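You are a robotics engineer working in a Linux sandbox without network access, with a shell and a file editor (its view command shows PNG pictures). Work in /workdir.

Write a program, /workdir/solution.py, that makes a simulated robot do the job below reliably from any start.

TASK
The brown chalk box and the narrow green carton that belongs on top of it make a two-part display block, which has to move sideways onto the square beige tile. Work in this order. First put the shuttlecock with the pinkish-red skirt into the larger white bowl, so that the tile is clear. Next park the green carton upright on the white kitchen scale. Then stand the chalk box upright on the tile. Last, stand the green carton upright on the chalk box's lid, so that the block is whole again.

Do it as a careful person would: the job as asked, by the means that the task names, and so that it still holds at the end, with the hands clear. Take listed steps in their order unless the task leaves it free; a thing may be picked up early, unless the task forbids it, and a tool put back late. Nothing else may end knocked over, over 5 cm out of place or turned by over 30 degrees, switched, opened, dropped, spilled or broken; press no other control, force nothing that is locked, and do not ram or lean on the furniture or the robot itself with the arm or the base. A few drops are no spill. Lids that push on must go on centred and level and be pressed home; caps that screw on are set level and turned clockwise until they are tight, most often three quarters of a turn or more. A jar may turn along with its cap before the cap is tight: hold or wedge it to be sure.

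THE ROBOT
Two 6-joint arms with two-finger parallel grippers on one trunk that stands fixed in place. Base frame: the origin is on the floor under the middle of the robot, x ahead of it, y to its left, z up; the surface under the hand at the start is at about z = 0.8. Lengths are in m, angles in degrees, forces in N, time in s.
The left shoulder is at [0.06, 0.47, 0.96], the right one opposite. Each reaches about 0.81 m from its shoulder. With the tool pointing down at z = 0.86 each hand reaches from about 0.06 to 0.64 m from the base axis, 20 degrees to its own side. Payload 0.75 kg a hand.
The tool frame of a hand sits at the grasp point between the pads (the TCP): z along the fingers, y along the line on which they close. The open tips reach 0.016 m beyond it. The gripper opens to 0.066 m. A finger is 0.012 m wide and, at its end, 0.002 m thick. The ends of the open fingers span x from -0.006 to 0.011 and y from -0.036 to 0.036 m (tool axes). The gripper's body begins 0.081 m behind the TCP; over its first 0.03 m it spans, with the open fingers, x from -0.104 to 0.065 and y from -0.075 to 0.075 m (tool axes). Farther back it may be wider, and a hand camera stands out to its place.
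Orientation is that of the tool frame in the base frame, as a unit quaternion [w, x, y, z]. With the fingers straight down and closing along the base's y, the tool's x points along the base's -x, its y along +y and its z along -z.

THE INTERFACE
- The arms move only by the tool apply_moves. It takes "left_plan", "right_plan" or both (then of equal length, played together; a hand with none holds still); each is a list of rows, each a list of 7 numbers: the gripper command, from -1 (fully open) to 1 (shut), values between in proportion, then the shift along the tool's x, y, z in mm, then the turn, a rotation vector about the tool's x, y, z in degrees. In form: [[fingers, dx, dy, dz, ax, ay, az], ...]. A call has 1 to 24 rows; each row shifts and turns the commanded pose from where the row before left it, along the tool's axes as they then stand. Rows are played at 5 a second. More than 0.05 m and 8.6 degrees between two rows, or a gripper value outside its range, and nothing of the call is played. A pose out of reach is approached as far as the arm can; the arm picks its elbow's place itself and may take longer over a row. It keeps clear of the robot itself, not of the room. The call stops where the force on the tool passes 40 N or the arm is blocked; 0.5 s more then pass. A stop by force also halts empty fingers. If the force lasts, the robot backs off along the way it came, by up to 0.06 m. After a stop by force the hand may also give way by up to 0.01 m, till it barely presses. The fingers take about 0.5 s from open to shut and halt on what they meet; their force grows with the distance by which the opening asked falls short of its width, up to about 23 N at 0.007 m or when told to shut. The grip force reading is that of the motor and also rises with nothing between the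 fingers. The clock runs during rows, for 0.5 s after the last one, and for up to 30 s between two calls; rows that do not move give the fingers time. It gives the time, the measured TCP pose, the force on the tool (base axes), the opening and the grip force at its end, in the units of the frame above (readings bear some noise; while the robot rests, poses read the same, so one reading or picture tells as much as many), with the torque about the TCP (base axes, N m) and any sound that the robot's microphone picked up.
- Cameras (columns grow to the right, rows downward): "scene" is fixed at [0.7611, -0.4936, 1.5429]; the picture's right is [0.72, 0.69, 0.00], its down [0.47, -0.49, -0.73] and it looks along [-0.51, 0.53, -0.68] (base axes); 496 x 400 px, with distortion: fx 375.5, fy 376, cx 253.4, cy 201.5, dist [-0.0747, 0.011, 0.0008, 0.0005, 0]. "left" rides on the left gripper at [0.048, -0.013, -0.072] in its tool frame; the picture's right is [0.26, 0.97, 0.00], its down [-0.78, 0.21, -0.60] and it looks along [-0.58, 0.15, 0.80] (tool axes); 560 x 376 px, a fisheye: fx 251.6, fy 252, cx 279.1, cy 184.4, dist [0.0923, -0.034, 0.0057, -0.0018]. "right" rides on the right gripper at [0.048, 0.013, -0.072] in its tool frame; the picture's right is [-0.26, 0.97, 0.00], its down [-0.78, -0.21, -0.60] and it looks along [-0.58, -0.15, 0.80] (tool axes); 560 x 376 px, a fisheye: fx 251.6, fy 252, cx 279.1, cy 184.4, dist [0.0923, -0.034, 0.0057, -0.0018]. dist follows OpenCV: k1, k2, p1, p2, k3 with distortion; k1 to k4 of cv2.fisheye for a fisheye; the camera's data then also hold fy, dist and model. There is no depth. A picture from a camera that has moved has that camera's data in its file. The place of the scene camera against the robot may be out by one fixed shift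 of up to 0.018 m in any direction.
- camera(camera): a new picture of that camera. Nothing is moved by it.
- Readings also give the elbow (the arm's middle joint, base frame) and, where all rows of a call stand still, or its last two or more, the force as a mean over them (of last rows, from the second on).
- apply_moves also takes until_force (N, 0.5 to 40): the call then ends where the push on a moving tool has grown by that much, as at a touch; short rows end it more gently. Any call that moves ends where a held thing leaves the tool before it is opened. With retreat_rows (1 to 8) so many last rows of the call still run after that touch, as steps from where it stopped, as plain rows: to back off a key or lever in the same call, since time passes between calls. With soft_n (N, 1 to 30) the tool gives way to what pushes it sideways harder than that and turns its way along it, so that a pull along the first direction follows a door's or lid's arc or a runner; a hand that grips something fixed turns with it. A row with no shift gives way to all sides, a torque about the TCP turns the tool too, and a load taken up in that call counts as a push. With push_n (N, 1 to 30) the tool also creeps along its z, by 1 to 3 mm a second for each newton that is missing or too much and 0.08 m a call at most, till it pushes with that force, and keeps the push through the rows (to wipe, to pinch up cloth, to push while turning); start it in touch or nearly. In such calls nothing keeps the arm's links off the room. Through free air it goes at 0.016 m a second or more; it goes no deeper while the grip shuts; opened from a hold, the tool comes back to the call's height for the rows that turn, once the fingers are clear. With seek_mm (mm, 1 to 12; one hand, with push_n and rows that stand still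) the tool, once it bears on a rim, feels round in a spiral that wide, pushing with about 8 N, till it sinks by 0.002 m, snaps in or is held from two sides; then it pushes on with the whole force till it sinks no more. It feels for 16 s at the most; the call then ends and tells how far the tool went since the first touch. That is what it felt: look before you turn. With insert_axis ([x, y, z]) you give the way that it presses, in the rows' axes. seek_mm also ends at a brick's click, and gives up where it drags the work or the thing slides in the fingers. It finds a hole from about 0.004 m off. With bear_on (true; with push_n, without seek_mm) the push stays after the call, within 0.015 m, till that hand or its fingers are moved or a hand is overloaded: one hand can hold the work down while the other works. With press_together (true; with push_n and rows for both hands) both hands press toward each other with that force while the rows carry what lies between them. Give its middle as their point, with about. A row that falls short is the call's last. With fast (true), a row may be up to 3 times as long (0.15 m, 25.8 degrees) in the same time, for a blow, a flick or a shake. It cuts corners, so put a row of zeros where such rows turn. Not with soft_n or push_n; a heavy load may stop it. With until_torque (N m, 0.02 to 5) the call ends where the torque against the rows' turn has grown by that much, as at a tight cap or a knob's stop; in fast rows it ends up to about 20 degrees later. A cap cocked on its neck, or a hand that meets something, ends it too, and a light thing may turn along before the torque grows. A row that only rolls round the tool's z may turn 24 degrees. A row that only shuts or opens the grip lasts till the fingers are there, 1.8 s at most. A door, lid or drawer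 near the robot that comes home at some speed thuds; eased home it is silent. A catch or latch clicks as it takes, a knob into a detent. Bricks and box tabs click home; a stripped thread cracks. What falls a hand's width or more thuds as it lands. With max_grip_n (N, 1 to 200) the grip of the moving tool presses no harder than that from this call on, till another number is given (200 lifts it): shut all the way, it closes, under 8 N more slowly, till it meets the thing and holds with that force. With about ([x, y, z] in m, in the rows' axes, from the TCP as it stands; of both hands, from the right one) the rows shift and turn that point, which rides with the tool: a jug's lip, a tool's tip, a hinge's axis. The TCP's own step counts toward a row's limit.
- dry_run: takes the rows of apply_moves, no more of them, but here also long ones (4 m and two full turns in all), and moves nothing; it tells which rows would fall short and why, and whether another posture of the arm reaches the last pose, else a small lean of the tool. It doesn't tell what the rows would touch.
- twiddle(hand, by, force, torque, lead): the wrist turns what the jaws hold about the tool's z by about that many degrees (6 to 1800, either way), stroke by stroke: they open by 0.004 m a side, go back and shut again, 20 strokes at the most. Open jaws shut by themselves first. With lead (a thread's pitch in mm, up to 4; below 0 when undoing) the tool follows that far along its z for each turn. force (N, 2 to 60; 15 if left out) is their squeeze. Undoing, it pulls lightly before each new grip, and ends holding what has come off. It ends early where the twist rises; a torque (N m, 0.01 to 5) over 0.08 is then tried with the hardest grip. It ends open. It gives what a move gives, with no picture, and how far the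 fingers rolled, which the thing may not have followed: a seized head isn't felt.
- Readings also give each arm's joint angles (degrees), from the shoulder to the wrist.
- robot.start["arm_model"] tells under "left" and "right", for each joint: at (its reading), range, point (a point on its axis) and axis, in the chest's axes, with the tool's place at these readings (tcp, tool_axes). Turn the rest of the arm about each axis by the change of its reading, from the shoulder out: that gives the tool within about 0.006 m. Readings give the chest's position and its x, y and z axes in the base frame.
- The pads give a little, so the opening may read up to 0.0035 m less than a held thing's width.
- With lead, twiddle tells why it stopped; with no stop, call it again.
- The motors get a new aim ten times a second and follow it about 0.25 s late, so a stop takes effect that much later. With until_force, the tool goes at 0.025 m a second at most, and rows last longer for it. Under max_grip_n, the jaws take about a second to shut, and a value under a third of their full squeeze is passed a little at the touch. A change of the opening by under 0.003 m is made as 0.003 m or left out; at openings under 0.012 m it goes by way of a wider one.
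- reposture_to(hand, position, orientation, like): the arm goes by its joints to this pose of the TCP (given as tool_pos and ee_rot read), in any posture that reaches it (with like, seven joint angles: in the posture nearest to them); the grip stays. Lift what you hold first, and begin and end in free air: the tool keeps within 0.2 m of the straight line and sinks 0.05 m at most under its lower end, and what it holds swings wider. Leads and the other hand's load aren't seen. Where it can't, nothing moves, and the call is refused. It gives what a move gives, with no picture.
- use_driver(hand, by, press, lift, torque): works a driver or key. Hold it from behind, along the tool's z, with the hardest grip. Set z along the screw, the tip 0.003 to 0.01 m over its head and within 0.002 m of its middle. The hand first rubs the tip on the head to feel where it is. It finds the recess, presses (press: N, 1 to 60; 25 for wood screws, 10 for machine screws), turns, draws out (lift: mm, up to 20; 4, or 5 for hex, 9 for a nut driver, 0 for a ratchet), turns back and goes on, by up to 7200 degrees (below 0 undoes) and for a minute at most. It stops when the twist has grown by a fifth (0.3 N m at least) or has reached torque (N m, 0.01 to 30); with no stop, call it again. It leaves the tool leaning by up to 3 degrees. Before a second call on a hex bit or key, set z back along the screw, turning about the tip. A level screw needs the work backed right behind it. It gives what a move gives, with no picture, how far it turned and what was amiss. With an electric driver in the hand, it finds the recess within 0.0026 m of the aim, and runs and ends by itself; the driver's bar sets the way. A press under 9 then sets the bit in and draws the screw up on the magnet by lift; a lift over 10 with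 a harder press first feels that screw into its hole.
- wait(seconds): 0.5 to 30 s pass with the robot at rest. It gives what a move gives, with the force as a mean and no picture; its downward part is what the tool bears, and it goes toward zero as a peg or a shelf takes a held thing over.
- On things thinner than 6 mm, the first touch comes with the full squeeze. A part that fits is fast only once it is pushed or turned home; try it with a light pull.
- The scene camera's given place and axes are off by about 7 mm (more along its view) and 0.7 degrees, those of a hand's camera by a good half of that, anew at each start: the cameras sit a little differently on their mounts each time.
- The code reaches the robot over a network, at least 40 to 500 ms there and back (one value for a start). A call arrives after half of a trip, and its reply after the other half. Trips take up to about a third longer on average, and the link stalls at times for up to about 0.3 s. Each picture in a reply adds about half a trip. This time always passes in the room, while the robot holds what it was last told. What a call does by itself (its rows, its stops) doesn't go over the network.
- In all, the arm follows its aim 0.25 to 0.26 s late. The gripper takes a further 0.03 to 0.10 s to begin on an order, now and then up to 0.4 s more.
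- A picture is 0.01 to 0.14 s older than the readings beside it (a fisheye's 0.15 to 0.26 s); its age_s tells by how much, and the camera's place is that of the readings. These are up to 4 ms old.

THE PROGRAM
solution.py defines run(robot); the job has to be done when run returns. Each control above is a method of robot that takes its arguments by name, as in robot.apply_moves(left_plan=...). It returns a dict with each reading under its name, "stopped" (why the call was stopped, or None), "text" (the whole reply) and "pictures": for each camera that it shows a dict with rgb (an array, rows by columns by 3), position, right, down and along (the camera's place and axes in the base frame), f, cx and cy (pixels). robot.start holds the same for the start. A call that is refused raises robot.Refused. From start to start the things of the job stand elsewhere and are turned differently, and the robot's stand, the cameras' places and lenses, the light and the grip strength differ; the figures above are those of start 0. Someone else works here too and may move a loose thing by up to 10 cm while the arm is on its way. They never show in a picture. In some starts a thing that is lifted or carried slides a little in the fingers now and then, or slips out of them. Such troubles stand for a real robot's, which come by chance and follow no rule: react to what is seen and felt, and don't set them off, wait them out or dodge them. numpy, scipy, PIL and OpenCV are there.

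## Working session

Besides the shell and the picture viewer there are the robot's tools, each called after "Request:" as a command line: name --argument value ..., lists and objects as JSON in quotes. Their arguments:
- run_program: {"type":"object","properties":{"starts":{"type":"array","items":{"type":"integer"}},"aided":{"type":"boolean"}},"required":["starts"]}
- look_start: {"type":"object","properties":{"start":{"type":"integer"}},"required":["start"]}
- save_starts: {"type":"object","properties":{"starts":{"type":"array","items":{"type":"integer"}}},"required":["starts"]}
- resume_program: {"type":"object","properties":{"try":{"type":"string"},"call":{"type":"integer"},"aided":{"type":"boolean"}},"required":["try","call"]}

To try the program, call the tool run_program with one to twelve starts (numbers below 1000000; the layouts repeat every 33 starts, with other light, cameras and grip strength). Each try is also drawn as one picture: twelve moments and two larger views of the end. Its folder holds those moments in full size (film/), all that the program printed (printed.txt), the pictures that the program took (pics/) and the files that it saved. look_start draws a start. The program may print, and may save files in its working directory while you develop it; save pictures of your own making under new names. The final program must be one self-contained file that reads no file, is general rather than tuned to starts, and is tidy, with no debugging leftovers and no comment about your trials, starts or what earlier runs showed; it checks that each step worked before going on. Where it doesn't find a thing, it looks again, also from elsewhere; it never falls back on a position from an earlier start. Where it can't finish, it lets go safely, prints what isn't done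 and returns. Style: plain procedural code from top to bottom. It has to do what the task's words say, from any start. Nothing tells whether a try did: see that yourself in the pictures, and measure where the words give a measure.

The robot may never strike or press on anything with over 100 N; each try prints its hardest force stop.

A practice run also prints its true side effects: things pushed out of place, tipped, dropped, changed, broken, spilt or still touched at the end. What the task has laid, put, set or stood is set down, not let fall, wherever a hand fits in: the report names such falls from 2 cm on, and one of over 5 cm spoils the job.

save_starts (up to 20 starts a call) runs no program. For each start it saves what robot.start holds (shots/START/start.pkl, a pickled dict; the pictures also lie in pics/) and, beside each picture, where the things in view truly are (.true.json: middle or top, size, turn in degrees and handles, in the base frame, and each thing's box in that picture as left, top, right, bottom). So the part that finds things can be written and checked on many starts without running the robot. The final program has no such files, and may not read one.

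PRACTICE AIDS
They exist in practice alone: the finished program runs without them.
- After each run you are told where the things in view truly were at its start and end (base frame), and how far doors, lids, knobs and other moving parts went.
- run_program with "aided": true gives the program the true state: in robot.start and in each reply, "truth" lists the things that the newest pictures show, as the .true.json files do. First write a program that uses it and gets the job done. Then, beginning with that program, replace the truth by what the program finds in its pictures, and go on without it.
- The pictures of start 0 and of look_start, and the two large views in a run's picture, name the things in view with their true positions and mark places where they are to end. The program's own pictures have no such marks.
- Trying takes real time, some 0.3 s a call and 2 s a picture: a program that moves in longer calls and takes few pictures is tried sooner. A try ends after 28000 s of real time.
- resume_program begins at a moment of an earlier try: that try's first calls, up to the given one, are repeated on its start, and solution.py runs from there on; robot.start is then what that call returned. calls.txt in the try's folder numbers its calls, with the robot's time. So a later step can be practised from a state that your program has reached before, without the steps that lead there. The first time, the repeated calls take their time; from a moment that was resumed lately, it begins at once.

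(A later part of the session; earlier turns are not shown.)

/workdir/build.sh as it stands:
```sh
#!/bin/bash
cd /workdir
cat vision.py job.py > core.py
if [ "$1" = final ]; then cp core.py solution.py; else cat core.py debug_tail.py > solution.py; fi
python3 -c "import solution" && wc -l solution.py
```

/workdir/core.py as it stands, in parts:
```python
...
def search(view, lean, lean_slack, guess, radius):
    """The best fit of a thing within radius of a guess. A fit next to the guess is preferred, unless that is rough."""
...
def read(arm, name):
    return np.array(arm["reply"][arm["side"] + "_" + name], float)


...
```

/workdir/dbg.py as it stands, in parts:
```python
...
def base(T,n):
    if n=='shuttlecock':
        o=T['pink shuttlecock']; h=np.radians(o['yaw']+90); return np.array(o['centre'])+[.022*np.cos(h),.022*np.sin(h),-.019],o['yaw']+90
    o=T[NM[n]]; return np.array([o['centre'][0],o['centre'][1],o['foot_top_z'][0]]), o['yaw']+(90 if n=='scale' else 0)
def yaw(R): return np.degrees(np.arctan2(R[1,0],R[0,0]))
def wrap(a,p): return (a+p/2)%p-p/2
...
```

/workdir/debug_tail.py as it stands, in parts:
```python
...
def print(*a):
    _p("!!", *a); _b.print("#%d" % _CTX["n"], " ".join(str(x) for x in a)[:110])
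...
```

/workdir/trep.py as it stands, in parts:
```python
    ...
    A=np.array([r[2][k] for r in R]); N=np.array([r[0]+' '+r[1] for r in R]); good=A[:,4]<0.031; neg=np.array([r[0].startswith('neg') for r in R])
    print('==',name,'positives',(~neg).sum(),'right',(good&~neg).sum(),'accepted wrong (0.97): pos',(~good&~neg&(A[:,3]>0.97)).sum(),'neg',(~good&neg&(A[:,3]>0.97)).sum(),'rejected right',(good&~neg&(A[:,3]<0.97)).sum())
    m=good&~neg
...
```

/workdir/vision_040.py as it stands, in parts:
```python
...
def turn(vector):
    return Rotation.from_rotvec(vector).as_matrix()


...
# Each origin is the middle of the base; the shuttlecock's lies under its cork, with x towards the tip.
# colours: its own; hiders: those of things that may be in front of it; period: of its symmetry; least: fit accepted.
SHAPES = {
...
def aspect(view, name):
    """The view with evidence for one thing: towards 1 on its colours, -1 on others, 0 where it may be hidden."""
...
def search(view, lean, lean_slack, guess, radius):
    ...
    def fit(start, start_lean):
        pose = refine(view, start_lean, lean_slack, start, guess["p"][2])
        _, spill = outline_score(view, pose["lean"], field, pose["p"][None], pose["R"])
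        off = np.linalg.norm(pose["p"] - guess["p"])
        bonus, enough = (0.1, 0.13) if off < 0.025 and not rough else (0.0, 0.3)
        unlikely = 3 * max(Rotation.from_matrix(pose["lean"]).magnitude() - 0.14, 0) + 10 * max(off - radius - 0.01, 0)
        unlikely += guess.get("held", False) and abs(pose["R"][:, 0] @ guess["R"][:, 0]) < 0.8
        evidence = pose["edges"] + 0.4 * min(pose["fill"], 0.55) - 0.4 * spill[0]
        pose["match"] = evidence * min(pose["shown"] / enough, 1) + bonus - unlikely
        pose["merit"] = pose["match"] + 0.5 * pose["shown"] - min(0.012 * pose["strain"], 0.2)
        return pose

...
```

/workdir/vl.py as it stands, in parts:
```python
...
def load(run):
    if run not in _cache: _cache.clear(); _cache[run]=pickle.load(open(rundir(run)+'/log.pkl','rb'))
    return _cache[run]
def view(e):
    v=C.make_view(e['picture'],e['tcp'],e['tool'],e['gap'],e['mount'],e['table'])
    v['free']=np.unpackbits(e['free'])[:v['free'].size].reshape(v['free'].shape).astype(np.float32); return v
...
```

View /workdir/m279.png

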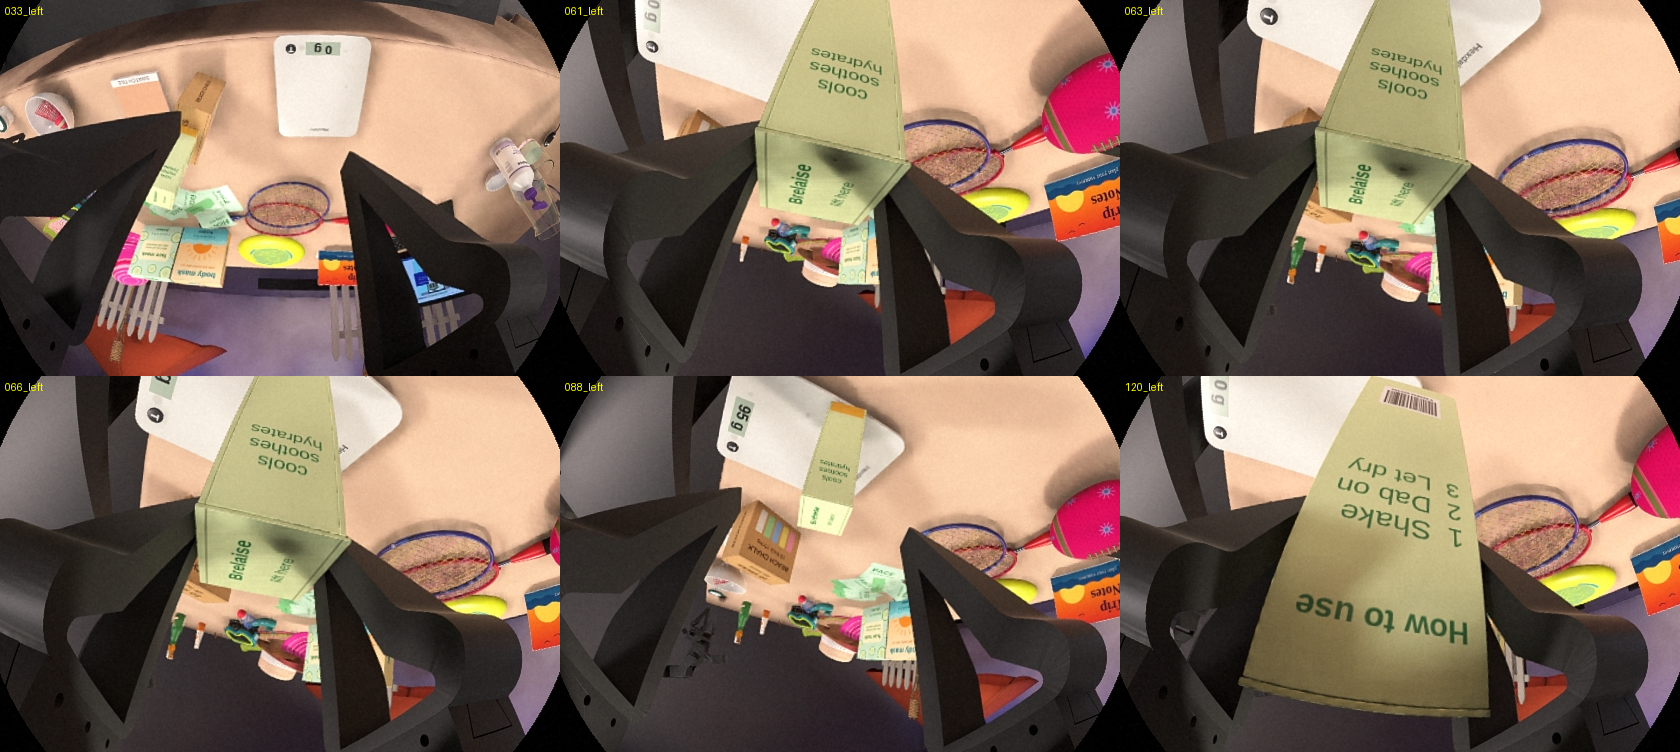

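View /workdir/mont_040.png

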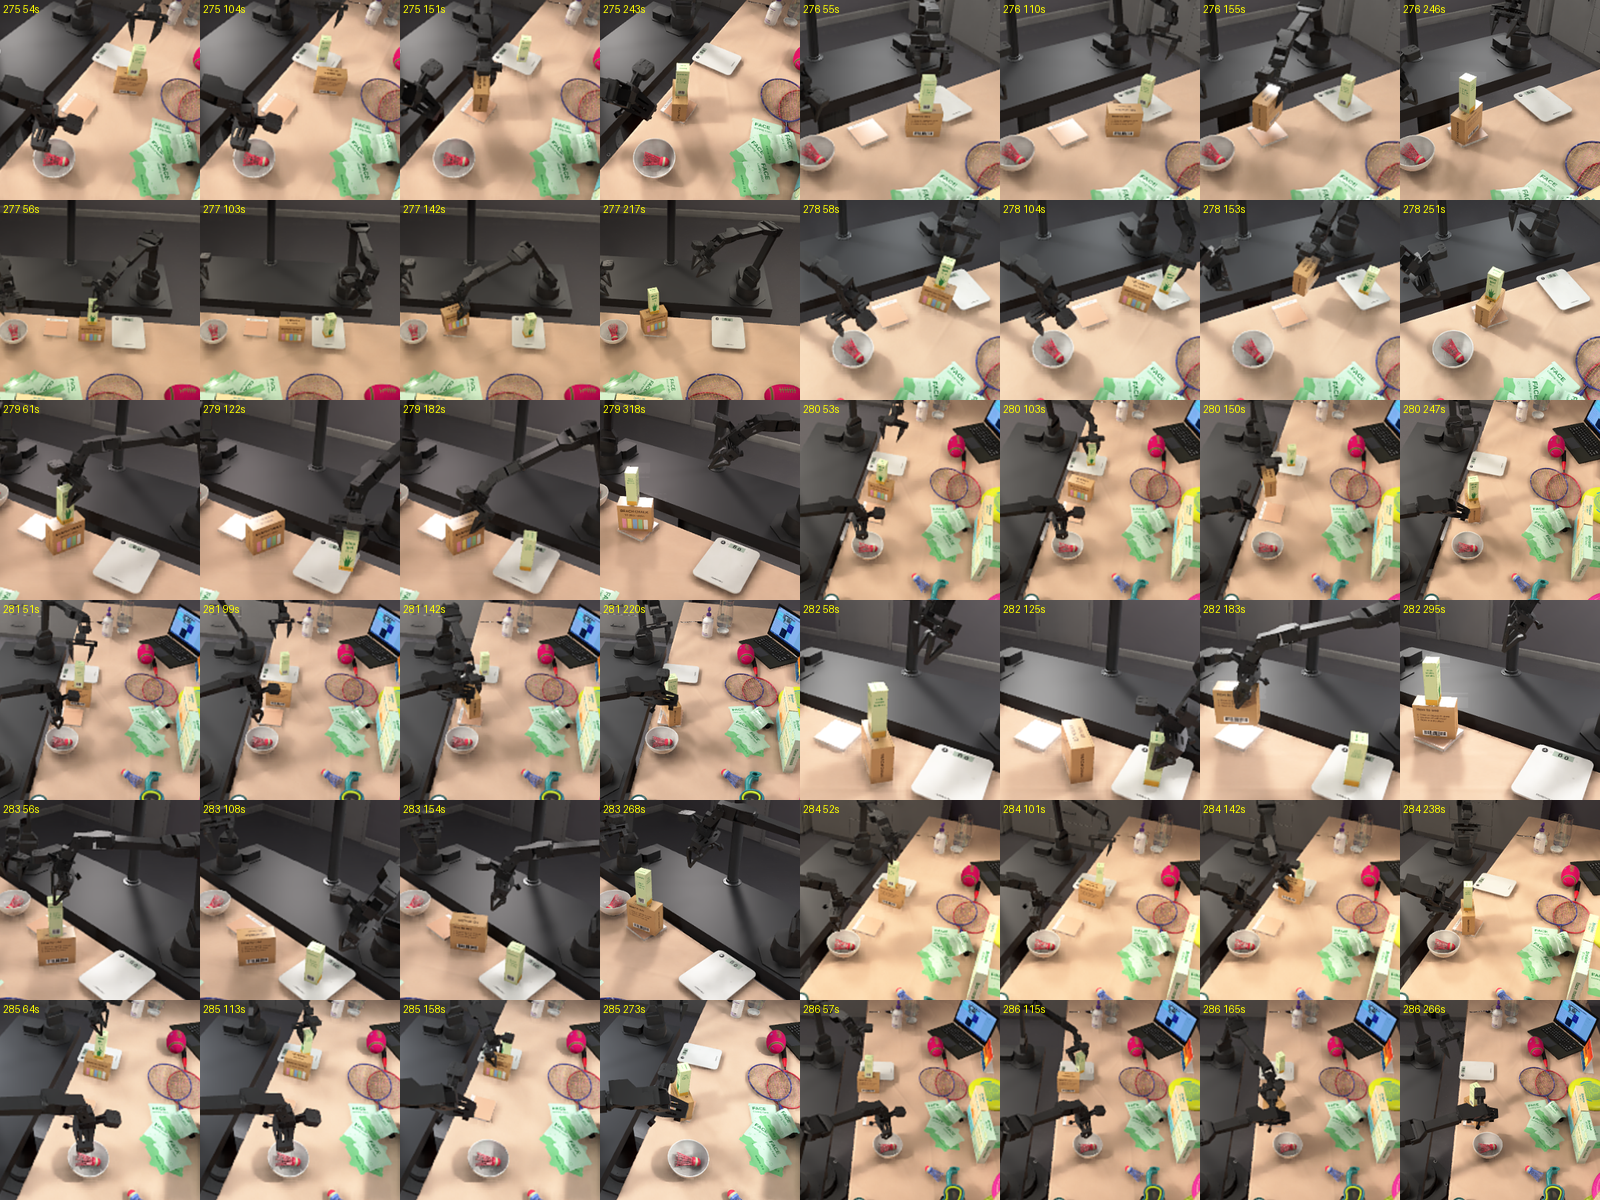

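```bash
cd /workdir && ./build.sh
```

```text
994 solution.py
```

Request:
run_program --starts '[279,283]' --aided true

```text
start 279: the program ran to its end; ended at 288 s after 238 calls; force stops 0; side effects: none; picture: runs/041_start279/film.png
truly, at the start (base frame, m): pink shuttlecock middle [0.311, -0.112, 0.831], turned -84.0 degrees; mixing bowl middle [0.331, -0.343, 0.834], turned -171.0 degrees; gel carton middle [0.374, 0.059, 0.986], turned 152.0 degrees; kitchen scale pan top [0.368, 0.3, 0.818], turned -90.0 degrees; chalk box middle [0.374, 0.059, 0.858], turned 152.0 degrees; swatch tile middle [0.35, -0.08, 0.806], turned -90.0 degrees; chalk box lid middle [0.374, 0.059, 0.918], turned to -0.0 degrees (shut 0.0, open 170.0); gel carton lid middle [0.374, 0.059, 1.055], turned to -0.0 degrees (shut 0.0, open 170.0); kitchen scale tare button middle [0.264, 0.245, 0.819], slid to -0.0 (shut 0.0, open 0.002); kitchen scale middle [0.35, 0.3, 0.809], turned -90.0 degrees
truly, at the end (base frame, m): pink shuttlecock middle [0.334, -0.341, 0.838], turned -96.0 degrees; mixing bowl middle [0.331, -0.343, 0.834], turned -171.0 degrees; gel carton middle [0.356, -0.093, 0.998], turned 26.0 degrees; kitchen scale pan top [0.368, 0.3, 0.818], turned -90.0 degrees; chalk box middle [0.352, -0.09, 0.87], turned 116.0 degrees; swatch tile middle [0.35, -0.08, 0.806], turned -90.0 degrees; chalk box lid middle [0.352, -0.09, 0.93], turned to -0.0 degrees (shut 0.0, open 170.0); gel carton lid middle [0.356, -0.093, 1.067], turned to -0.0 degrees (shut 0.0, open 170.0); kitchen scale tare button middle [0.264, 0.245, 0.819], slid to -0.0 (shut 0.0, open 0.002); kitchen scale middle [0.35, 0.3, 0.809], turned -90.0 degrees; lid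 middle [0.305, -0.62, 0.848], turned -90.0 degrees; aloe gel jar middle [0.305, -0.62, 0.825], turned -90.0 degrees; blue shuttlecock middle [0.654, -0.418, 0.821], turned 25.0 degrees
truly, parts that move: chalk box lid turns from 0 (shut) to 170 (open) degrees: -0 at the start, -0 to -0 on the way, -0 at the end; gel carton lid turns from 0 (shut) to 170 (open) degrees: -0 at the start, -0 to -0 on the way, -0 at the end; kitchen scale tare button slides from 0 (shut) to 2 (open) mm: -0 at the start, -0 to -0 on the way, -0 at the end; after sun lotion pump bottle pump slides from 0 (shut) to 13 (open) mm: -0 at the start, -0 to -0 on the way, -0 at the end
#84 park carton on scale: the carton does not stand on the scale
#238 Done.

start 283: the program ran to its end; ended at 271 s after 200 calls; force stops 0; side effects: none; picture: runs/041_start283/film.png
truly, at the start (base frame, m): pink shuttlecock middle [0.261, -0.062, 0.831], turned -84.0 degrees; mixing bowl middle [0.332, -0.216, 0.834], turned -75.0 degrees; gel carton middle [0.386, 0.136, 0.986], turned -35.0 degrees; kitchen scale pan top [0.318, 0.35, 0.818], turned -90.0 degrees; chalk box middle [0.386, 0.136, 0.858], turned -35.0 degrees; swatch tile middle [0.3, -0.03, 0.806], turned -90.0 degrees; chalk box lid middle [0.386, 0.136, 0.918], turned to -0.0 degrees (shut 0.0, open 170.0); gel carton lid middle [0.386, 0.136, 1.055], turned to -0.0 degrees (shut 0.0, open 170.0); kitchen scale tare button middle [0.214, 0.295, 0.819], slid to -0.0 (shut 0.0, open 0.002); lid middle [0.255, -0.57, 0.848], turned -90.0 degrees; kitchen scale middle [0.3, 0.35, 0.809], turned -90.0 degrees; aloe gel jar middle [0.255, -0.57, 0.825], turned -90.0 degrees; water mist bottle trigger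 middle [0.43, -0.769, 0.98], turned to -0.0 degrees (shut 0.0, open 20.0); makeup brush middle [0.27, -0.73, 0.816], turned -70.0 degrees
truly, at the end (base frame, m): pink shuttlecock middle [0.337, -0.216, 0.838], turned -94.0 degrees; mixing bowl middle [0.332, -0.216, 0.834], turned -75.0 degrees; gel carton middle [0.303, -0.039, 0.998], turned -63.0 degrees; kitchen scale pan top [0.318, 0.35, 0.818], turned -90.0 degrees; chalk box middle [0.302, -0.039, 0.87], turned -65.0 degrees; swatch tile middle [0.3, -0.031, 0.806], turned -90.0 degrees; chalk box lid middle [0.301, -0.04, 0.93], turned to -0.0 degrees (shut 0.0, open 170.0); gel carton lid middle [0.303, -0.04, 1.067], turned to -0.0 degrees (shut 0.0, open 170.0); kitchen scale tare button middle [0.214, 0.295, 0.819], slid to -0.0 (shut 0.0, open 0.002); lid middle [0.255, -0.57, 0.848], turned -90.0 degrees; aloe gel jar middle [0.255, -0.57, 0.825], turned -90.0 degrees; kitchen scale middle [0.3, 0.35, 0.809], turned -90.0 degrees; blue shuttlecock middle [0.605, -0.368, 0.821], turned 25.0 degrees
truly, parts that move: chalk box lid turns from 0 (shut) to 170 (open) degrees: -0 at the start, -0 to 0.1 on the way, -0 at the end; gel carton lid turns from 0 (shut) to 170 (open) degrees: -0 at the start, -0 to -0 on the way, -0 at the end; kitchen scale tare button slides from 0 (shut) to 2 (open) mm: -0 at the start, -0 to -0 on the way, -0 at the end; water mist bottle trigger turns from 0 (shut) to 20 (open) degrees: -0 at the start, -0 to -0 on the way, -0 at the end
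#105 stand box on tile: stopped in row 3 (left hand): the held thing left the tool; the commanded pose is now the m
#200 Done.
```

```bash
cd /workdir && cp final_040.py solution.py && md5sum solution.py && ls runs | tail -3 && grep -n 'FIND\|!!\|TEXT' runs/041_start279/log.txt | cut -c1-170 | head -50
```

```text
f4cf159c5de4f2b2ebdd32795bf2024c  solution.py
040_start286
041_start279
041_start283
3:FIND 0 r r0.24 lean [2.9 3.5] bowl [329 -337 798] 15/0 e1.00 f0.94 sh1.00 m1.22 err [-2 6 -2] 0 
4:FIND 1 r r0.24 lean [2.8 3.6] shuttlecock [337 -100 811] 18/0 e0.91 f0.92 sh1.00 m1.13 err [6 5 -1] -1 
6:FIND 2 r r0.12 lean [2.6 3.9] shuttlecock [335 -101 808] 20/0 e0.73 f0.97 sh0.98 m1.05 err [3 4 -4] 1 
8:FIND 3 r r0.12 lean [2.2 3.9] shuttlecock [336 -101 807] 21/0 e0.73 f0.97 sh0.75 m1.05 err [4 4 -5] 2 
18:FIND 4 r r0.12 lean [4.1 3. ] bowl [337 -336 797] 4/0 e1.00 f0.92 sh0.70 m1.32 err [6 7 -3] 0 
20:FIND 5 r r0.12 lean [4.3 1.5] bowl [334 -342 799] 97/0 e1.00 f0.96 sh0.18 m1.32 err [3 1 -1] -0 
26:FIND 6 r r0.12 lean [4.7 1.1] bowl [335 -342 800] 100/0 e1.00 f0.71 sh0.99 m1.32 err [4 1 0] -0 
27:FIND 7 l r0.24 lean [0.8 0.2] scale [370 302 805] 3/0 e1.00 f0.61 sh1.00 m1.22 err [20 2 5] 3 
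28:FIND 8 l r0.24 lean [2.8 1.8] box [388 73 800] 154/0 e0.95 f0.77 sh0.87 m1.16 err [14 14 0] 2 
30:FIND 9 l r0.12 lean [1.3 2.2] carton [377 58 923] 154/0 e0.97 f0.86 sh1.00 m1.26 err [3 -1 5] 2 
32:FIND 10 l r0.12 lean [1.  2.2] carton [375 56 923] 154/0 e0.92 f0.67 sh1.00 m1.22 err [1 -3 5] 2 
34:FIND 11 l r0.12 lean [0.8 2.3] carton [375 55 923] 153/0 e0.89 f0.64 sh0.94 m1.21 err [1 -4 5] 1 
45:   TEXT heard: thud
51:FIND 12 l r0.12 lean [1.4 1.5] scale [347 333 805] 4/0 e0.99 f0.75 sh0.42 m1.21 err [-3 33 5] 4 
53:FIND 13 l r0.12 lean [1.5 0.7] scale [362 350 810] 88/0 e0.71 f0.27 sh0.17 m0.91 err [12 50 10] 88 
55:FIND 14 l r0.12 lean [ 2.  -1.9] scale [370 358 809] 88/0 e0.65 f0.13 sh0.19 m0.79 err [20 58 9] 88 
85:FIND 15 l r0.12 lean [-2.5 -1.5] carton [374 371 815] 109/0 e0.95 f0.79 sh1.00 m1.27 err [-2 2 -3] 2 
86:FIND 16 l r0.12 lean [-5.8 -2.3] scale [353 282 803] 0/0 e0.93 f0.57 sh0.61 m1.15 err [3 -18 3] 0 
87:!! park carton on scale: the carton does not stand on the scale
92:FIND 17 l r0.12 lean [-0.1  3.2] carton [379 368 821] 109/0 e0.99 f0.83 sh1.00 m1.31 err [3 -1 3] 2 
94:FIND 18 l r0.12 lean [-0.4  2.7] carton [378 367 822] 108/0 e0.99 f0.82 sh1.00 m1.31 err [2 -2 4] 1 
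96:FIND 19 l r0.12 lean [-0.8  2.8] carton [377 367 822] 108/0 e0.99 f0.81 sh0.98 m1.31 err [1 -2 4] 1 
113:FIND 20 l r0.12 lean [0.2 2.9] scale [335 312 799] 4/0 e0.98 f0.73 sh0.41 m1.20 err [-15 12 -1] 4 
115:FIND 21 l r0.12 lean [-2.1  1. ] scale [346 297 796] 1/0 e0.97 f0.50 sh0.24 m1.27 err [-4 -3 -4] 1 
139:FIND 22 l r0.12 lean [-2.4 -0.2] carton [370 300 816] 20/0 e1.00 f0.84 sh1.00 m1.30 err [1 1 -2] 2 
140:FIND 23 l r0.12 lean [-4.1  0.5] scale [347 291 798] 1/0 e0.95 f0.57 sh0.63 m1.27 err [-3 -9 -2] 1 
143:FIND 24 r r0.12 lean [ 5.  -0.1] tile [350 -80 794] 0/0 e0.98 f0.82 sh1.00 m1.20 err [0 0 -6] 90 
145:FIND 25 l r0.12 lean [1.4 1.9] box [376 53 805] 153/0 e0.92 f0.91 sh0.92 m1.24 err [2 -6 5] 1 
147:FIND 26 l r0.12 lean [0.9 1.5] box [372 53 806] 152/0 e0.81 f0.36 sh0.46 m1.06 err [-2 -6 6] 0 
149:FIND 27 l r0.12 lean [1.  1.4] box [371 52 806] 152/0 e0.89 f0.43 sh0.59 m1.16 err [-3 -7 6] 0 
151:FIND 28 l r0.12 lean [1.1 1.5] box [370 52 805] 152/0 e0.87 f0.52 sh0.63 m1.18 err [-4 -7 5] 0 
153:FIND 29 l r0.12 lean [1.1 1.3] box [371 52 805] 152/0 e0.87 f0.51 sh0.68 m1.18 err [-3 -7 5] 0 
155:FIND 30 l r0.12 lean [1.1 1.3] box [371 52 805] 152/0 e0.88 f0.52 sh0.67 m1.18 err [-3 -7 5] 0 
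164:   TEXT heard: thud
170:FIND 31 r r0.06 lean [ 5.1 -0.1] box [307 31 876] 114/2 e0.76 f0.76 sh1.00 m1.08 err [3 9 -7] -3 
171:FIND 32 r r0.12 lean [ 5.  -0.1] tile [349 -80 793] 0/0 e0.98 f0.82 sh1.00 m1.30 err [-1 0 -7] 90 
173:FIND 33 r r0.03 lean [ 5.  -0.1] box [345 -79 857] 116/1 e0.79 f0.74 sh1.00 m1.11 err [1 2 -6] 0 
174:FIND 34 r r0.12 lean [ 5. -0.] tile [349 -80 793] 0/0 e0.96 f1.25 sh0.66 m1.28 err [-1 0 -7] 90 
199:FIND 35 r r0.12 lean [4.5 0.3] box [350 -91 803] 116/0 e0.85 f0.84 sh1.00 m1.17 err [-2 -2 -9] 0 
201:FIND 36 r r0.12 lean [3.6 0.8] box [348 -94 800] 116/0 e0.89 f0.85 sh1.00 m1.21 err [-4 -5 -12] 0 
203:FIND 37 l r0.12 lean [-2.3 -1.2] carton [368 300 814] 19/0 e1.00 f0.88 sh1.00 m1.32 err [-1 1 -4] 1 
205:FIND 38 l r0.12 lean [-1.3 -1.1] carton [365 297 812] 19/0 e1.00 f0.92 sh0.66 m1.32 err [-4 -2 -6] 1 
207:FIND 39 l r0.12 lean [-1.4 -0.9] carton [365 296 812] 18/0 e1.00 f0.91 sh0.61 m1.32 err [-4 -3 -6] 0 
223:FIND 40 r r0.06 lean [3.6 0.8] carton [290 9 988] 26/4 e0.87 f0.75 sh1.00 m1.19 err [-8 -3 -9] -0 
224:FIND 41 r r0.12 lean [3.6 0.9] box [348 -93 800] 116/0 e0.89 f0.85 sh1.00 m1.21 err [-4 -4 -12] 0 
226:FIND 42 r r0.03 lean [3.5 0.8] carton [350 -91 960] 25/4 e0.88 f0.75 sh1.00 m1.20 err [-6 1 -9] 0 
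227:FIND 43 r r0.12 lean [3.6 0.8] box [348 -93 800] 116/0 e0.86 f0.85 sh0.98 m1.18 err [-4 -4 -12] 0 
247:FIND 44 r r0.12 lean [3.5 0.6] carton [353 -97 920] 26/0 e0.93 f0.83 sh1.00 m1.25 err [-3 -4 -10] -0 
248:!! Done.
```

```bash
cd /workdir && sed -n 44,92p runs/041_start279/log.txt | cut -c1-170; cat vl.py; grep -h JUMP runs/*/log.txt | cut -c1-150 | sort | uniq | awk '{print $3,$4}' | sort | uniq -c
```

```text
 mv l #44 [0 0 -20] -> [374 56 1006] F [7 -9 5] g66.0 J [81 -16 60 37] N0 
   TEXT heard: thud
 mv l #45 [0 0 0] -> [373 56 1004] F [4 -6 3] g39.4 J [81 -16 60 37] N13 
 mv l #46 [0 0 52] -> [373 56 1046] F [-5 7 -10] g39.4 J [73 -15 69 35] N14  {carton [374 61 1028] 152/2}
 mv l #47 [0 0 31] -> [373 57 1081] F [-6 10 -9] g39.4 J [66 -14 75 33] N14  {carton [374 60 1064] 152/2}
 mv l #48 [58 373 5] -> [427 429 1093] F [-14 -3 -10] g39.4 J [92 25 86 -80] N13  {carton [430 426 1083] 105/4}
 mv l #49 [3 1 -93] -> [435 430 1005] F [2 1 5] g39.4 J [106 27 70 -88] N13  {carton [439 428 995] 106/5}
FIND 12 l r0.12 lean [1.4 1.5] scale [347 333 805] 4/0 e0.99 f0.75 sh0.42 m1.21 err [-3 33 5] 4 
 mv l #51 [-71 -94 -25] -> [365 338 974] F [15 -2 1] g39.4 J [122 27 58 -74] N13  {carton [368 335 963] 106/4}
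FIND 13 l r0.12 lean [1.5 0.7] scale [362 350 810] 88/0 e0.71 f0.27 sh0.17 m0.91 err [12 50 10] 88 
 mv l #53 [-4 32 11] -> [359 368 982] F [6 -2 -6] g39.4 J [122 27 63 -79] N14  {carton [362 364 971] 106/5}
FIND 14 l r0.12 lean [ 2.  -1.9] scale [370 358 809] 88/0 e0.65 f0.13 sh0.19 m0.79 err [20 58 9] 88 
 mv l #55 [8 10 -4] -> [364 377 983] F [-12 0 -6] g39.4 J [122 28 64 -82] N14  {carton [367 373 973] 106/5}
 mv l #56 [0 0 -4] -> [365 377 982] F [-5 -1 1] g39.4 J [122 28 63 -82] N14 
 mv l #57 [0 0 -4] -> [368 377 980] F [1 -1 6] g39.4 J [122 28 63 -82] N13  {carton [371 373 970] 106/5}
 mv l #58 [0 0 -4] -> [368 377 976] F [2 -1 6] g39.4 J [122 28 62 -83] N14  {carton [372 373 966] 106/5}
 mv l #59 [0 0 -4] -> [368 377 972] F [2 0 7] g39.4 J [123 28 61 -83] N14  {carton [372 373 962] 106/5}
 mv l #60 [0 0 -4] -> [369 377 969] F [2 0 6] g39.4 J [123 29 60 -84] N14  {carton [372 373 959] 106/5}
 mv l #61 [0 0 -4] -> [369 377 965] F [2 0 7] g39.4 J [124 29 60 -84] N14  {carton [373 373 955] 106/5}
 mv l #62 [0 0 -4] -> [368 377 961] F [2 -1 6] g39.4 J [124 29 59 -85] N13  {carton [372 373 951] 106/5}
 mv l #63 [0 0 -4] -> [370 377 957] F [3 1 7] g39.4 J [125 29 58 -85] N13  {carton [373 374 947] 106/5}
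 mv l #64 [0 0 -4] -> [370 377 953] F [2 1 7] g39.4 J [125 30 58 -86] N14  {carton [373 374 943] 106/5}
 mv l #65 [0 0 -4] -> [369 377 949] F [1 0 6] g39.4 J [126 30 57 -86] N13  {carton [373 374 939] 106/5}
 mv l #66 [0 0 -4] -> [369 377 945] F [2 1 8] g39.4 J [126 30 56 -86] N14  {carton [373 374 935] 106/5}
 mv l #67 [0 0 -4] -> [369 377 941] F [3 0 7] g39.4 J [127 30 55 -87] N14  {carton [373 374 930] 107/5}
 mv l #68 [0 0 -4] -> [369 377 937] F [2 1 7] g39.4 J [127 31 54 -88] N13  {carton [373 374 927] 107/5}
 mv l #69 [0 0 -4] -> [369 377 933] F [2 0 7] g39.4 J [128 31 54 -88] N13  {carton [373 374 922] 107/5}
 mv l #70 [0 0 -4] -> [369 377 928] F [2 0 8] g39.4 J [128 32 53 -89] N13  {carton [373 374 917] 106/5}
 mv l #71 [0 0 -4] -> [369 376 924] F [2 0 6] g39.4 J [128 32 52 -90] N13  {carton [373 374 914] 106/5}
 mv l #72 [0 0 -4] -> [370 377 921] F [2 0 6] g39.4 J [129 32 52 -90] N13  {carton [374 374 911] 107/5}
 mv l #73 [0 0 -4] -> [369 377 917] F [4 1 6] g39.4 J [129 32 51 -90] N13  {carton [373 374 907] 107/5}
 mv l #74 [0 0 -4] -> [369 377 913] F [2 1 7] g39.4 J [130 33 50 -91] N13  {carton [374 374 902] 107/5}
 mv l #75 [0 0 -4] -> [370 377 909] F [2 0 6] g39.4 J [130 33 50 -92] N13  {carton [374 374 899] 107/5}
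 mv l #76 [0 0 -4] -> [370 377 905] F [2 1 7] g39.4 J [130 34 49 -92] N13  {carton [374 374 895] 107/5}
 mv l #77 [0 0 -4] -> [370 376 901] F [3 1 7] g39.4 J [130 34 48 -93] N13  {carton [375 374 891] 107/5}
 mv l #78 [0 0 -4] -> [371 377 898] F [4 1 7] g39.4 J [131 34 48 -93] N13  {carton [375 374 887] 107/5}
 mv l #79 [0 0 -4] -> [371 375 897] F [1 0 13] g39.4 J [131 35 47 -94] N13 
 mv l #80 [0 0 4] -> [372 374 897] F [0 0 6] g39.4 J [131 35 47 -94] N13 
 mv l #81 [0 0 0] -> [371 374 897] F [-4 -1 -2] g66.0 J [131 35 47 -94] N0  {carton [376 369 886] 107/0}
 mv l #82 [-16 47 104] -> [351 424 987] F [-1 -2 -10] g66.0 J [123 28 70 -90] N0 
 mv l #83 [-9 37 40] -> [343 461 1027] F [0 -1 -9] g66.0 J [115 26 83 -92] N0 
FIND 15 l r0.12 lean [-2.5 -1.5] carton [374 371 815] 109/0 e0.95 f0.79 sh1.00 m1.27 err [-2 2 -3] 2 
FIND 16 l r0.12 lean [-5.8 -2.3] scale [353 282 803] 0/0 e0.93 f0.57 sh0.61 m1.15 err [3 -18 3] 0 
!! park carton on scale: the carton does not stand on the scale
 mv l #85 [0 0 0] -> [343 461 1028] F [2 -2 -7] g66.0 J [115 26 83 -92] N0 
 mv l #86 [0 0 0] -> [343 462 1028] F [2 -1 -7] g66.0 J [115 26 83 -92] N0 
 mv l #87 [0 0 84] -> [345 464 1112] F [-3 -1 -9] g66.0 J [100 26 98 -86] N0 
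 mv l #88 [-65 -126 -90] -> [277 338 1029] F [-5 9 -7] g66.0 J [122 -23 79 70] N0 
FIND 17 l r0.12 lean [-0.1  3.2] carton [379 368 821] 109/0 e0.99 f0.83 sh1.00 m1.31 err [3 -1 3] 2 
"""vl.py cols scale run:idx,idx ... : draw logged fits (env RE=1: replay with the present code; BOX=x0,y0,x1,y1 crops)"""
from dbg import *
import sys, os, glob, core as C
def rundir(run): return glob.glob(f'/workdir/runs/*{run}')[0] if '_' in run else sorted(glob.glob(f'/workdir/runs/*_start{run}'))[-1]
_cache={}
def load(run):
    if run not in _cache: _cache.clear(); _cache[run]=pickle.load(open(rundir(run)+'/log.pkl','rb'))
    return _cache[run]
def view(e):
    v=C.make_view(e['picture'],e['tcp'],e['tool'],e['gap'],e['mount'],e['table'])
    v['free']=np.unpackbits(e['free'])[:v['free'].size].reshape(v['free'].shape).astype(np.float32); return v
def replay(e,v=None): return C.search(C.aspect(v or view(e),e['name']),e['lean'],e['slack'],e['guess'],e['radius'])
def line(e,p):
    n=e['name']; s='%s %6s'%(e['side'][0],n[:6])
    try:
        b,y=base(e['T'],n); y+=13*(n=='shuttlecock'); s+=' err %s %.0f'%(((p['p']-b)*1e3).round().astype(int),wrap(yaw(p['R'])-y,C.SHAPES[n]['period']))
    except KeyError: s+=' at %s'%(p['p']*1e3).round()
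    return s+' lean %s e%.2f f%.2f sh%.2f m%.2f'%(rv(p['lean'])[:2],p['edges'],p['fill'],p['shown'],p['match'])
if __name__=='__main__':
    ims=[]; cols=int(sys.argv[1]); k=float(sys.argv[2])
    for spec in sys.argv[3:]:
        run,idx=spec.split(':'); L=load(run)
        for i in idx.split(','):
            e=L[int(i)]; v=view(e); im=canvas(v,k); p=replay(e,v) if os.environ.get('RE') else e['pose']
            print(run,i,line(e,p)); draw(im,v,p['lean'],e['name'],p,k)
            if os.environ.get('BOX'):
                x0,y0,x1,y1=[int(int(a)*k) for a in os.environ['BOX'].split(',')]; im=im[y0:y1,x0:x1].copy()
            cv2.putText(im,f'{run[-7:]}:{i}',(5,im.shape[0]-8),0,0.5,(0,255,255),1); ims.append(im)
    cv2.imwrite('v/a.png',tile(ims,cols))
      1 gel carton
      5 mixing bowl
      4 pink shuttlecock
```

```bash
cd /workdir && cat tvar.py; cat tvariants.py | head -40; grep -h JUMP runs/*/log.txt | grep -i 'scale' | head; nproc
```

```text
"""tile looks: positive (as logged, with disturbed guesses) and negative (tile out of range) searches under variants"""
import os; os.environ['OMP_NUM_THREADS']=os.environ['OPENBLAS_NUM_THREADS']='1'
from vl import *
from multiprocessing import Pool
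import types
cv2.setNumThreads(1)
SRC=open('vision_037.py').read()
def variant(*subs):
    s=SRC
    for a,b in subs: assert s.count(a)==1,a; s=s.replace(a,b)
    m=types.ModuleType('v'); exec(s,m.__dict__); return m
exec(open('tvariants.py').read())
def cases(run):
    L=load(run); bowl=None; rng=np.random.default_rng(sum(map(ord,run)))
    if not L or 'side' not in L[0] or 'free' not in L[0]: return
    for i,e in enumerate(L):
        if e['name']=='bowl' and e['ok']: bowl=e['pose']
        if e['name']!='tile': continue
        try: b,y=base(e['T'],'tile')
        except KeyError: continue
        v0=view(e)
        if bowl: v0=C.without(v0,e['lean'],'bowl',bowl)
        first='edges' not in e['guess']
        for kind in os.environ.get('K','log,neg').split(','):
            g,r,lean=e['guess'],e['radius'],e['lean']
            g=dict(g,R=C.turn(C.UP*np.radians(wrap(yaw(g['R']),90)+(90*rng.integers(4) if first else 0))))
            if kind=='neg':
                if not first: continue
                a=rng.uniform(-2.2,2.2); g=dict(g,p=b+0.25*np.array([np.cos(a),np.sin(a),0])); r=0.12
            if kind=='dis':
                if r>0.2 or e['slack']<1: continue
                g=dict(g,p=b+[*rng.normal(0,0.03,2),0]); lean=C.turn(np.radians([*rng.normal(0,1.5,2),0]))@lean
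            if kind=='log' and not first and rng.random()>float(os.environ.get('P',1)): continue
            yield kind+('1' if first else '2')+('s' if r>0.2 else ''),i,e,v0,lean,g,r,b
def one(run):
    out=[]
    for kind,i,e,v0,lean,g,r,b in cases(run):
        res=[]
        for m in VARS.values():
            t=time.time(); p=m.search(m.aspect(v0,'tile'),lean,getattr(m,'FAR',e['slack']) if r>0.2 else e['slack'],g,r); res.append((p['edges'],p['fill'],p['shown'],p['match'],np.linalg.norm((p['p']-b)[:2]),np.linalg.norm((p['p']-g['p'])[:2]),time.time()-t,*p['p'],*rv(p['lean']),yaw(p['R'])))
        out.append((kind,f'{run}:{i}',np.array(res)))
    return out
def report(names,R,nr=10,nw=10):
    for k,name in enumerate(names):
        A=np.array([r[2][k] for r in R]); N=np.array([r[0]+' '+r[1] for r in R]); good=A[:,4]<0.027; neg=np.array([r[0].startswith('neg') for r in R])
        print('==',name,'positives',(~neg).sum(),'right',good.sum(),'err med %.1f p95 %.1f'%(1e3*np.median(A[good,4]),1e3*np.percentile(A[good,4],95)),'t %.1f'%A[:,6].mean())
        for i in np.flatnonzero(good)[np.argsort(A[good,3])][:nr]: print('  right',N[i],A[i,:6].round(2).tolist())
        for i in np.flatnonzero(~good)[np.argsort(-A[~good,3])][:nw]: print('  wrong',N[i],A[i,:6].round(3).tolist())
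if __name__=='__main__':
    runs=[os.path.basename(d) for a in sys.argv[1:] for d in sorted(glob.glob(f'/workdir/runs/{a}*')) if os.path.exists(d+'/log.pkl')]
    R=sum(Pool(2).map(one,runs,1),[]); pickle.dump((list(VARS),R),open('tvar.pkl','wb')); report(list(VARS),R)
def current(*subs,**kw):
    s=open('vision.py').read()
    for a,b in subs: assert s.count(a)==1,a; s=s.replace(a,b)
    m=types.ModuleType('v'); exec(s,m.__dict__); m.__dict__.update(kw); return m
VARS={'now':variant(),'new':current(FAR=0.5)}
VARS={'now':variant(),'f0.5':current(FAR=0.5),'f1.5':current(FAR=1.5),'f2.5':current(FAR=2.5)}
VARS={'now':variant(),'new':current()}
2
```

```bash
cd /workdir && python3 vl.py 3 1 041_start279:7,12,13,14,16,21 && python3 - <<'E'
import glob,re,numpy as np
rows=[]
for f in sorted(glob.glob('runs/0[2-4]*/log.txt')):
    t=open(f).read().split('\n')
    sc=[l for l in t if l.startswith('FIND') and ' scale ' in l and 'err' in l]
    if len(sc)<3: continue
    errs=[]
    for l in sc:
        m=re.search(r'lean \[\s*(\S+)\s+(\S+?)\s*\].* sh(\S+) m(\S+) err \[(\S+) (\S+) (\S+)\] (\S+)',l)
        if m: errs.append((round(np.hypot(int(m[5]),int(m[6]))),int(m[8]),float(m[3]),'REJ' in l))
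    rows.append((f.split('/')[1],errs))
print(len(rows))
for k in range(4):
    a=np.array([r[1][k][0] for r in rows if len(r[1])>k]); print(k,np.percentile(a,[50,90,97,100]))
for n,e in rows:
    if max(x[0] for x in e[1:])>22 or max(abs(x[1]) for x in e)>10 or any(x[3] for x in e): print(n,e)
E
```

```text
041_start279 7 l  scale err [20  2  5] 3 lean [0.8 0.2] e1.00 f0.61 sh1.00 m1.22
041_start279 12 l  scale err [-3 33  5] 4 lean [1.4 1.5] e0.99 f0.75 sh0.42 m1.21
041_start279 13 l  scale err [12 50 10] 88 lean [1.5 0.7] e0.71 f0.27 sh0.17 m0.91
041_start279 14 l  scale err [20 58  9] 88 lean [ 2.  -1.9] e0.65 f0.13 sh0.19 m0.79
041_start279 16 l  scale err [  3 -18   3] 0 lean [-5.8 -2.3] e0.93 f0.57 sh0.61 m1.15
041_start279 21 l  scale err [-4 -3 -4] 1 lean [-2.1  1. ] e0.97 f0.50 sh0.24 m1.27
35
0 [17. 39. 39. 39.]
1 [17.  28.6 30.  33. ]
2 [ 6.   17.   26.82 51.  ]
3 [10. 23. 26. 61.]
024_start59 [(21, 0, 1.0, False), (7, -2, 0.42, False), (10, -3, 0.02, True), (6, -2, 0.35, False), (8, -3, 0.01, True), (16, -1, 0.13, False)]
024_start61 [(38, -2, 0.92, False), (25, -5, 0.52, False), (10, -5, 0.12, False), (26, -4, 0.4, False)]
024_start92 [(22, 0, 1.0, False), (4, -2, 0.48, False), (27, -2, 0.03, True), (5, -2, 0.39, False), (14, -2, 0.03, True), (11, -1, 0.24, False)]
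024_start94 [(39, -2, 0.92, False), (27, -5, 0.47, False), (14, -5, 0.1, False), (6, -5, 0.05, True), (24, -7, 0.46, False), (7, -6, 0.09, False), (16, -6, 0.05, True), (23, -5, 0.26, False)]
025_start58 [(27, 6, 1.0, False), (24, 4, 0.67, False), (3, 2, 0.26, False), (10, 3, 0.63, False)]
031_start59 [(21, 0, 1.0, False), (13, 0, 0.45, False), (18, -2, 0.02, True), (7, -2, 0.33, False), (8, -3, 0.02, True), (11, -1, 0.13, False)]
031_start61 [(39, -2, 0.92, False), (23, -4, 0.44, False), (6, -6, 0.13, False), (22, -5, 0.48, False)]
031_start92 [(23, 0, 1.0, False), (28, -3, 0.59, False), (17, 0, 0.04, True), (23, -2, 0.36, False), (13, 0, 0.03, True), (15, 0, 0.22, False)]
031_start94 [(39, -2, 0.92, False), (30, -4, 0.43, False), (10, -5, 0.09, False), (23, -5, 0.05, True), (35, -7, 0.55, False), (17, -4, 0.09, False), (15, -4, 0.04, True), (31, -4, 0.23, False)]
035_start259 [(39, -2, 0.96, False), (30, -5, 0.44, False), (17, -5, 0.09, False), (8, -5, 0.03, True), (29, -7, 0.45, False), (13, -5, 0.06, True), (23, -5, 0.31, False)]
035_start59 [(20, 0, 1.0, False), (29, -3, 0.56, False), (9, 0, 0.04, True), (20, -3, 0.35, False), (3, -1, 0.02, True), (6, -2, 0.23, False)]
036_start61 [(39, -2, 0.92, False), (27, -5, 0.49, False), (7, -4, 0.1, False), (9, -5, 0.08, False), (10, -6, 0.37, False)]
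036_start94 [(39, -2, 0.91, False), (28, -5, 0.46, False), (8, -6, 0.09, False), (14, -6, 0.05, True), (25, -6, 0.48, False), (5, -7, 0.09, True), (20, -5, 0.29, False)]
039_start94 [(39, -2, 0.92, False), (24, -5, 0.47, False), (13, -5, 0.1, False), (26, -4, 0.27, False)]
041_start279 [(20, 3, 1.0, False), (33, 4, 0.42, False), (51, 88, 0.17, False), (61, 88, 0.19, False), (18, 0, 0.61, False), (19, 4, 0.41, False), (5, 1, 0.24, False), (9, 1, 0.63, False)]
```

View /workdir/v/a.png

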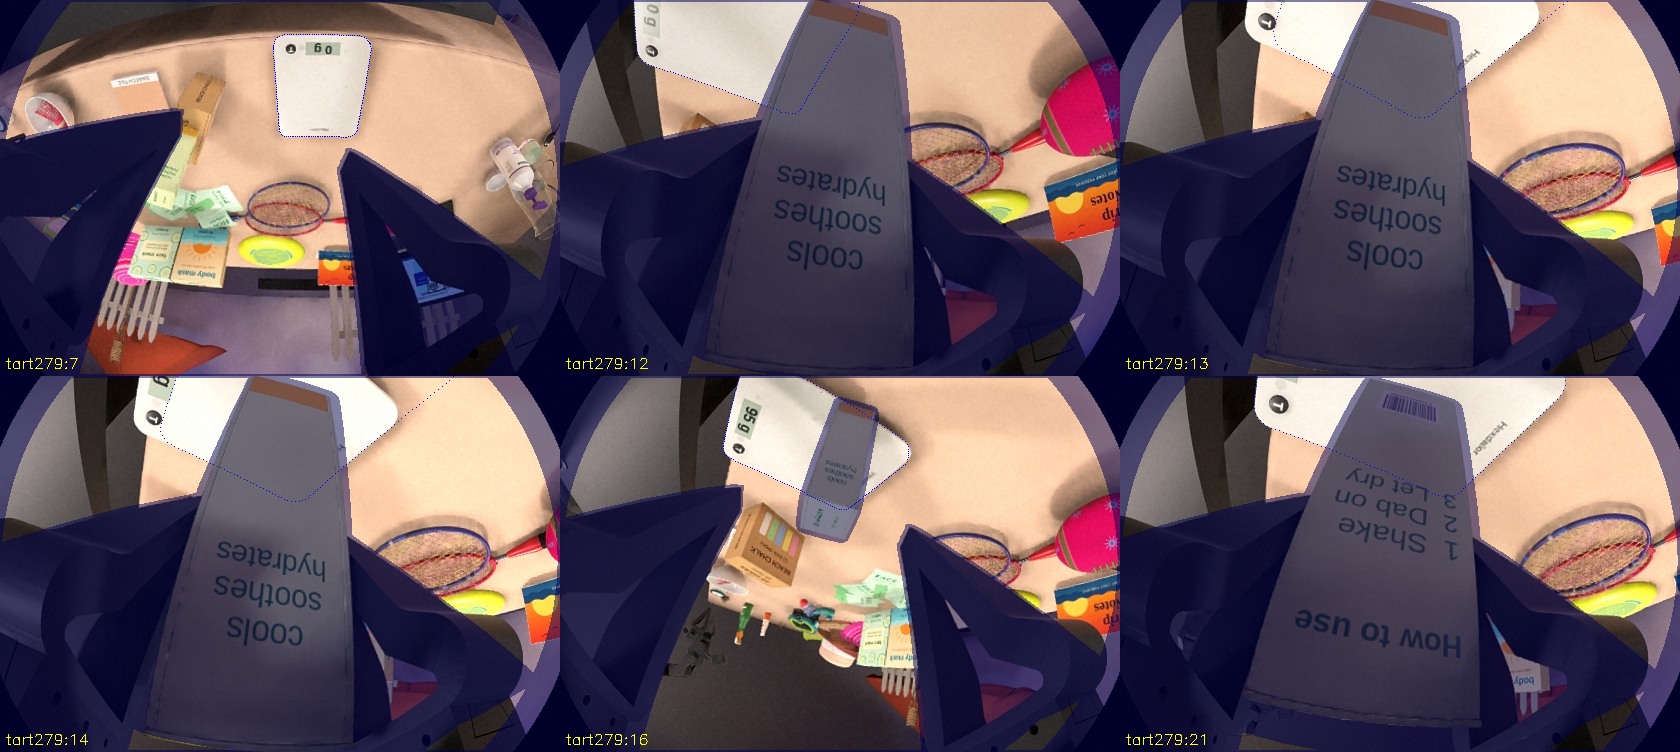

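```bash
cd /workdir && grep -h JUMP runs/*/log.txt | cut -c1-150 | sort | uniq; cat > svar.py <<'E'
"""scale looks after the survey: as logged and with disturbed guesses, under variants"""
import os; os.environ['OMP_NUM_THREADS']=os.environ['OPENBLAS_NUM_THREADS']='1'
from vl import *
from multiprocessing import Pool
import types
cv2.setNumThreads(1)
SRC=open('vision_040.py').read()
def variant(*subs):
    s=SRC
    for a,b in subs: assert s.count(a)==1,a; s=s.replace(a,b)
    m=types.ModuleType('v'); exec(s,m.__dict__); return m
KEEP=('guess.get("held", False) and abs','(guess.get("held", False) or view["name"] == "scale") and abs')
VARS={'now':variant(),'keep':variant(KEEP),'keep40':variant(KEEP,('off < 0.025 and','off < 0.04 and'))}
def one(run):
    L=load(run); out=[]; rng=np.random.default_rng(sum(map(ord,run)))
    if not L or 'free' not in L[0]: return out
    for i,e in enumerate(L):
        if e['name']!='scale' or e['radius']>0.2: continue
        try: b,y=base(e['T'],'scale')
        except KeyError: continue
        if abs(wrap(yaw(e['guess']['R'])-y,180))>30: continue
        v0=view(e)
        for kind in ('log','dis'):
            g,lean=e['guess'],e['lean']
            if kind=='dis': g=dict(g,p=g['p']+[*rng.normal(0,0.012,2),0]); lean=C.turn(np.radians([*rng.normal(0,1.5,2),0]))@lean
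            res=[]
            for m in VARS.values():
                p=m.search(m.aspect(v0,'scale'),lean,e['slack'],g,e['radius'])
                res.append((p['edges'],p['fill'],p['shown'],p['match'],np.linalg.norm((p['p']-b)[:2]),wrap(yaw(p['R'])-y,180),np.linalg.norm((g['p']-b)[:2])))
            out.append((kind,f'{run}:{i}',np.array(res)))
    return out
if __name__=='__main__':
    runs=[os.path.basename(d) for a in sys.argv[1:] for d in sorted(glob.glob(f'/workdir/runs/{a}*')) if os.path.exists(d+'/log.pkl')]
    R=sum(Pool(2).map(one,runs,1),[]); pickle.dump((list(VARS),R),open('svar.pkl','wb'))
    for k,name in enumerate(VARS):
        A=np.array([r[2][k] for r in R]); ok=A[:,3]>0.7; bad=ok&((A[:,4]>0.045)|(abs(A[:,5])>20))
        print('==',name,'looks',len(A),'accepted',ok.sum(),'accepted wrong',bad.sum(),'err',(1e3*np.percentile(A[ok,4],[50,90,99])).round())
        for i in np.flatnonzero(bad): print('   ',R[i][:2],A[i].round(3).tolist())
E
time timeout 570 python3 svar.py 024 03 04
```

```text
!! JUMP gel carton [0.413, 0.353, 0.889] -153.0 -> [0.442, 0.295, 0.838] -152.0 tilt 90
!! JUMP mixing bowl [0.438, -0.239, 0.868] 18.0 -> [0.468, -0.294, 0.834] 27.0 tilt 0
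!! JUMP mixing bowl [0.443, -0.251, 0.858] 19.0 -> [0.437, -0.233, 0.869] 18.0 tilt 76
!! JUMP mixing bowl [0.445, -0.245, 0.848] 16.0 -> [0.449, -0.266, 0.834] 30.0 tilt 0
!! JUMP mixing bowl [0.448, -0.263, 0.848] 21.0 -> [0.443, -0.251, 0.858] 19.0 tilt 59
!! JUMP mixing bowl [0.478, -0.194, 0.834] -40.0 -> [0.473, -0.097, 0.834] -40.0 tilt 0
!! JUMP pink shuttlecock [0.256, -0.042, 0.831] -76.0 -> [0.246, -0.028, 0.83] -75.0 tilt 89
!! JUMP pink shuttlecock [0.26, -0.057, 0.831] -78.0 -> [0.256, -0.042, 0.831] -76.0 tilt 87
!! JUMP pink shuttlecock [0.26, -0.058, 0.831] -91.0 -> [0.254, -0.041, 0.831] -76.0 tilt 88
!! JUMP pink shuttlecock [0.26, -0.058, 0.832] -90.0 -> [0.254, -0.043, 0.831] -78.0 tilt 88
== now looks 232 accepted 192 accepted wrong 4 err [12. 28. 49.]
    ('dis', '038_start274:12') [1.0, 0.309, 0.318, 1.123, 0.048, -84.75, 0.017]
    ('log', '041_start279:13') [0.71, 0.266, 0.167, 0.907, 0.052, 88.46, 0.034]
    ('dis', '041_start279:13') [0.71, 0.27, 0.169, 0.911, 0.055, 88.266, 0.051]
    ('dis', '041_start279:21') [0.613, 0.534, 0.187, 0.915, 0.021, -89.297, 0.025]
== keep looks 232 accepted 190 accepted wrong 0 err [12. 27. 36.]
== keep40 looks 232 accepted 197 accepted wrong 0 err [12. 26. 38.]
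real	3m58.402s
user	7m41.313s
sys	0m0.740s
```

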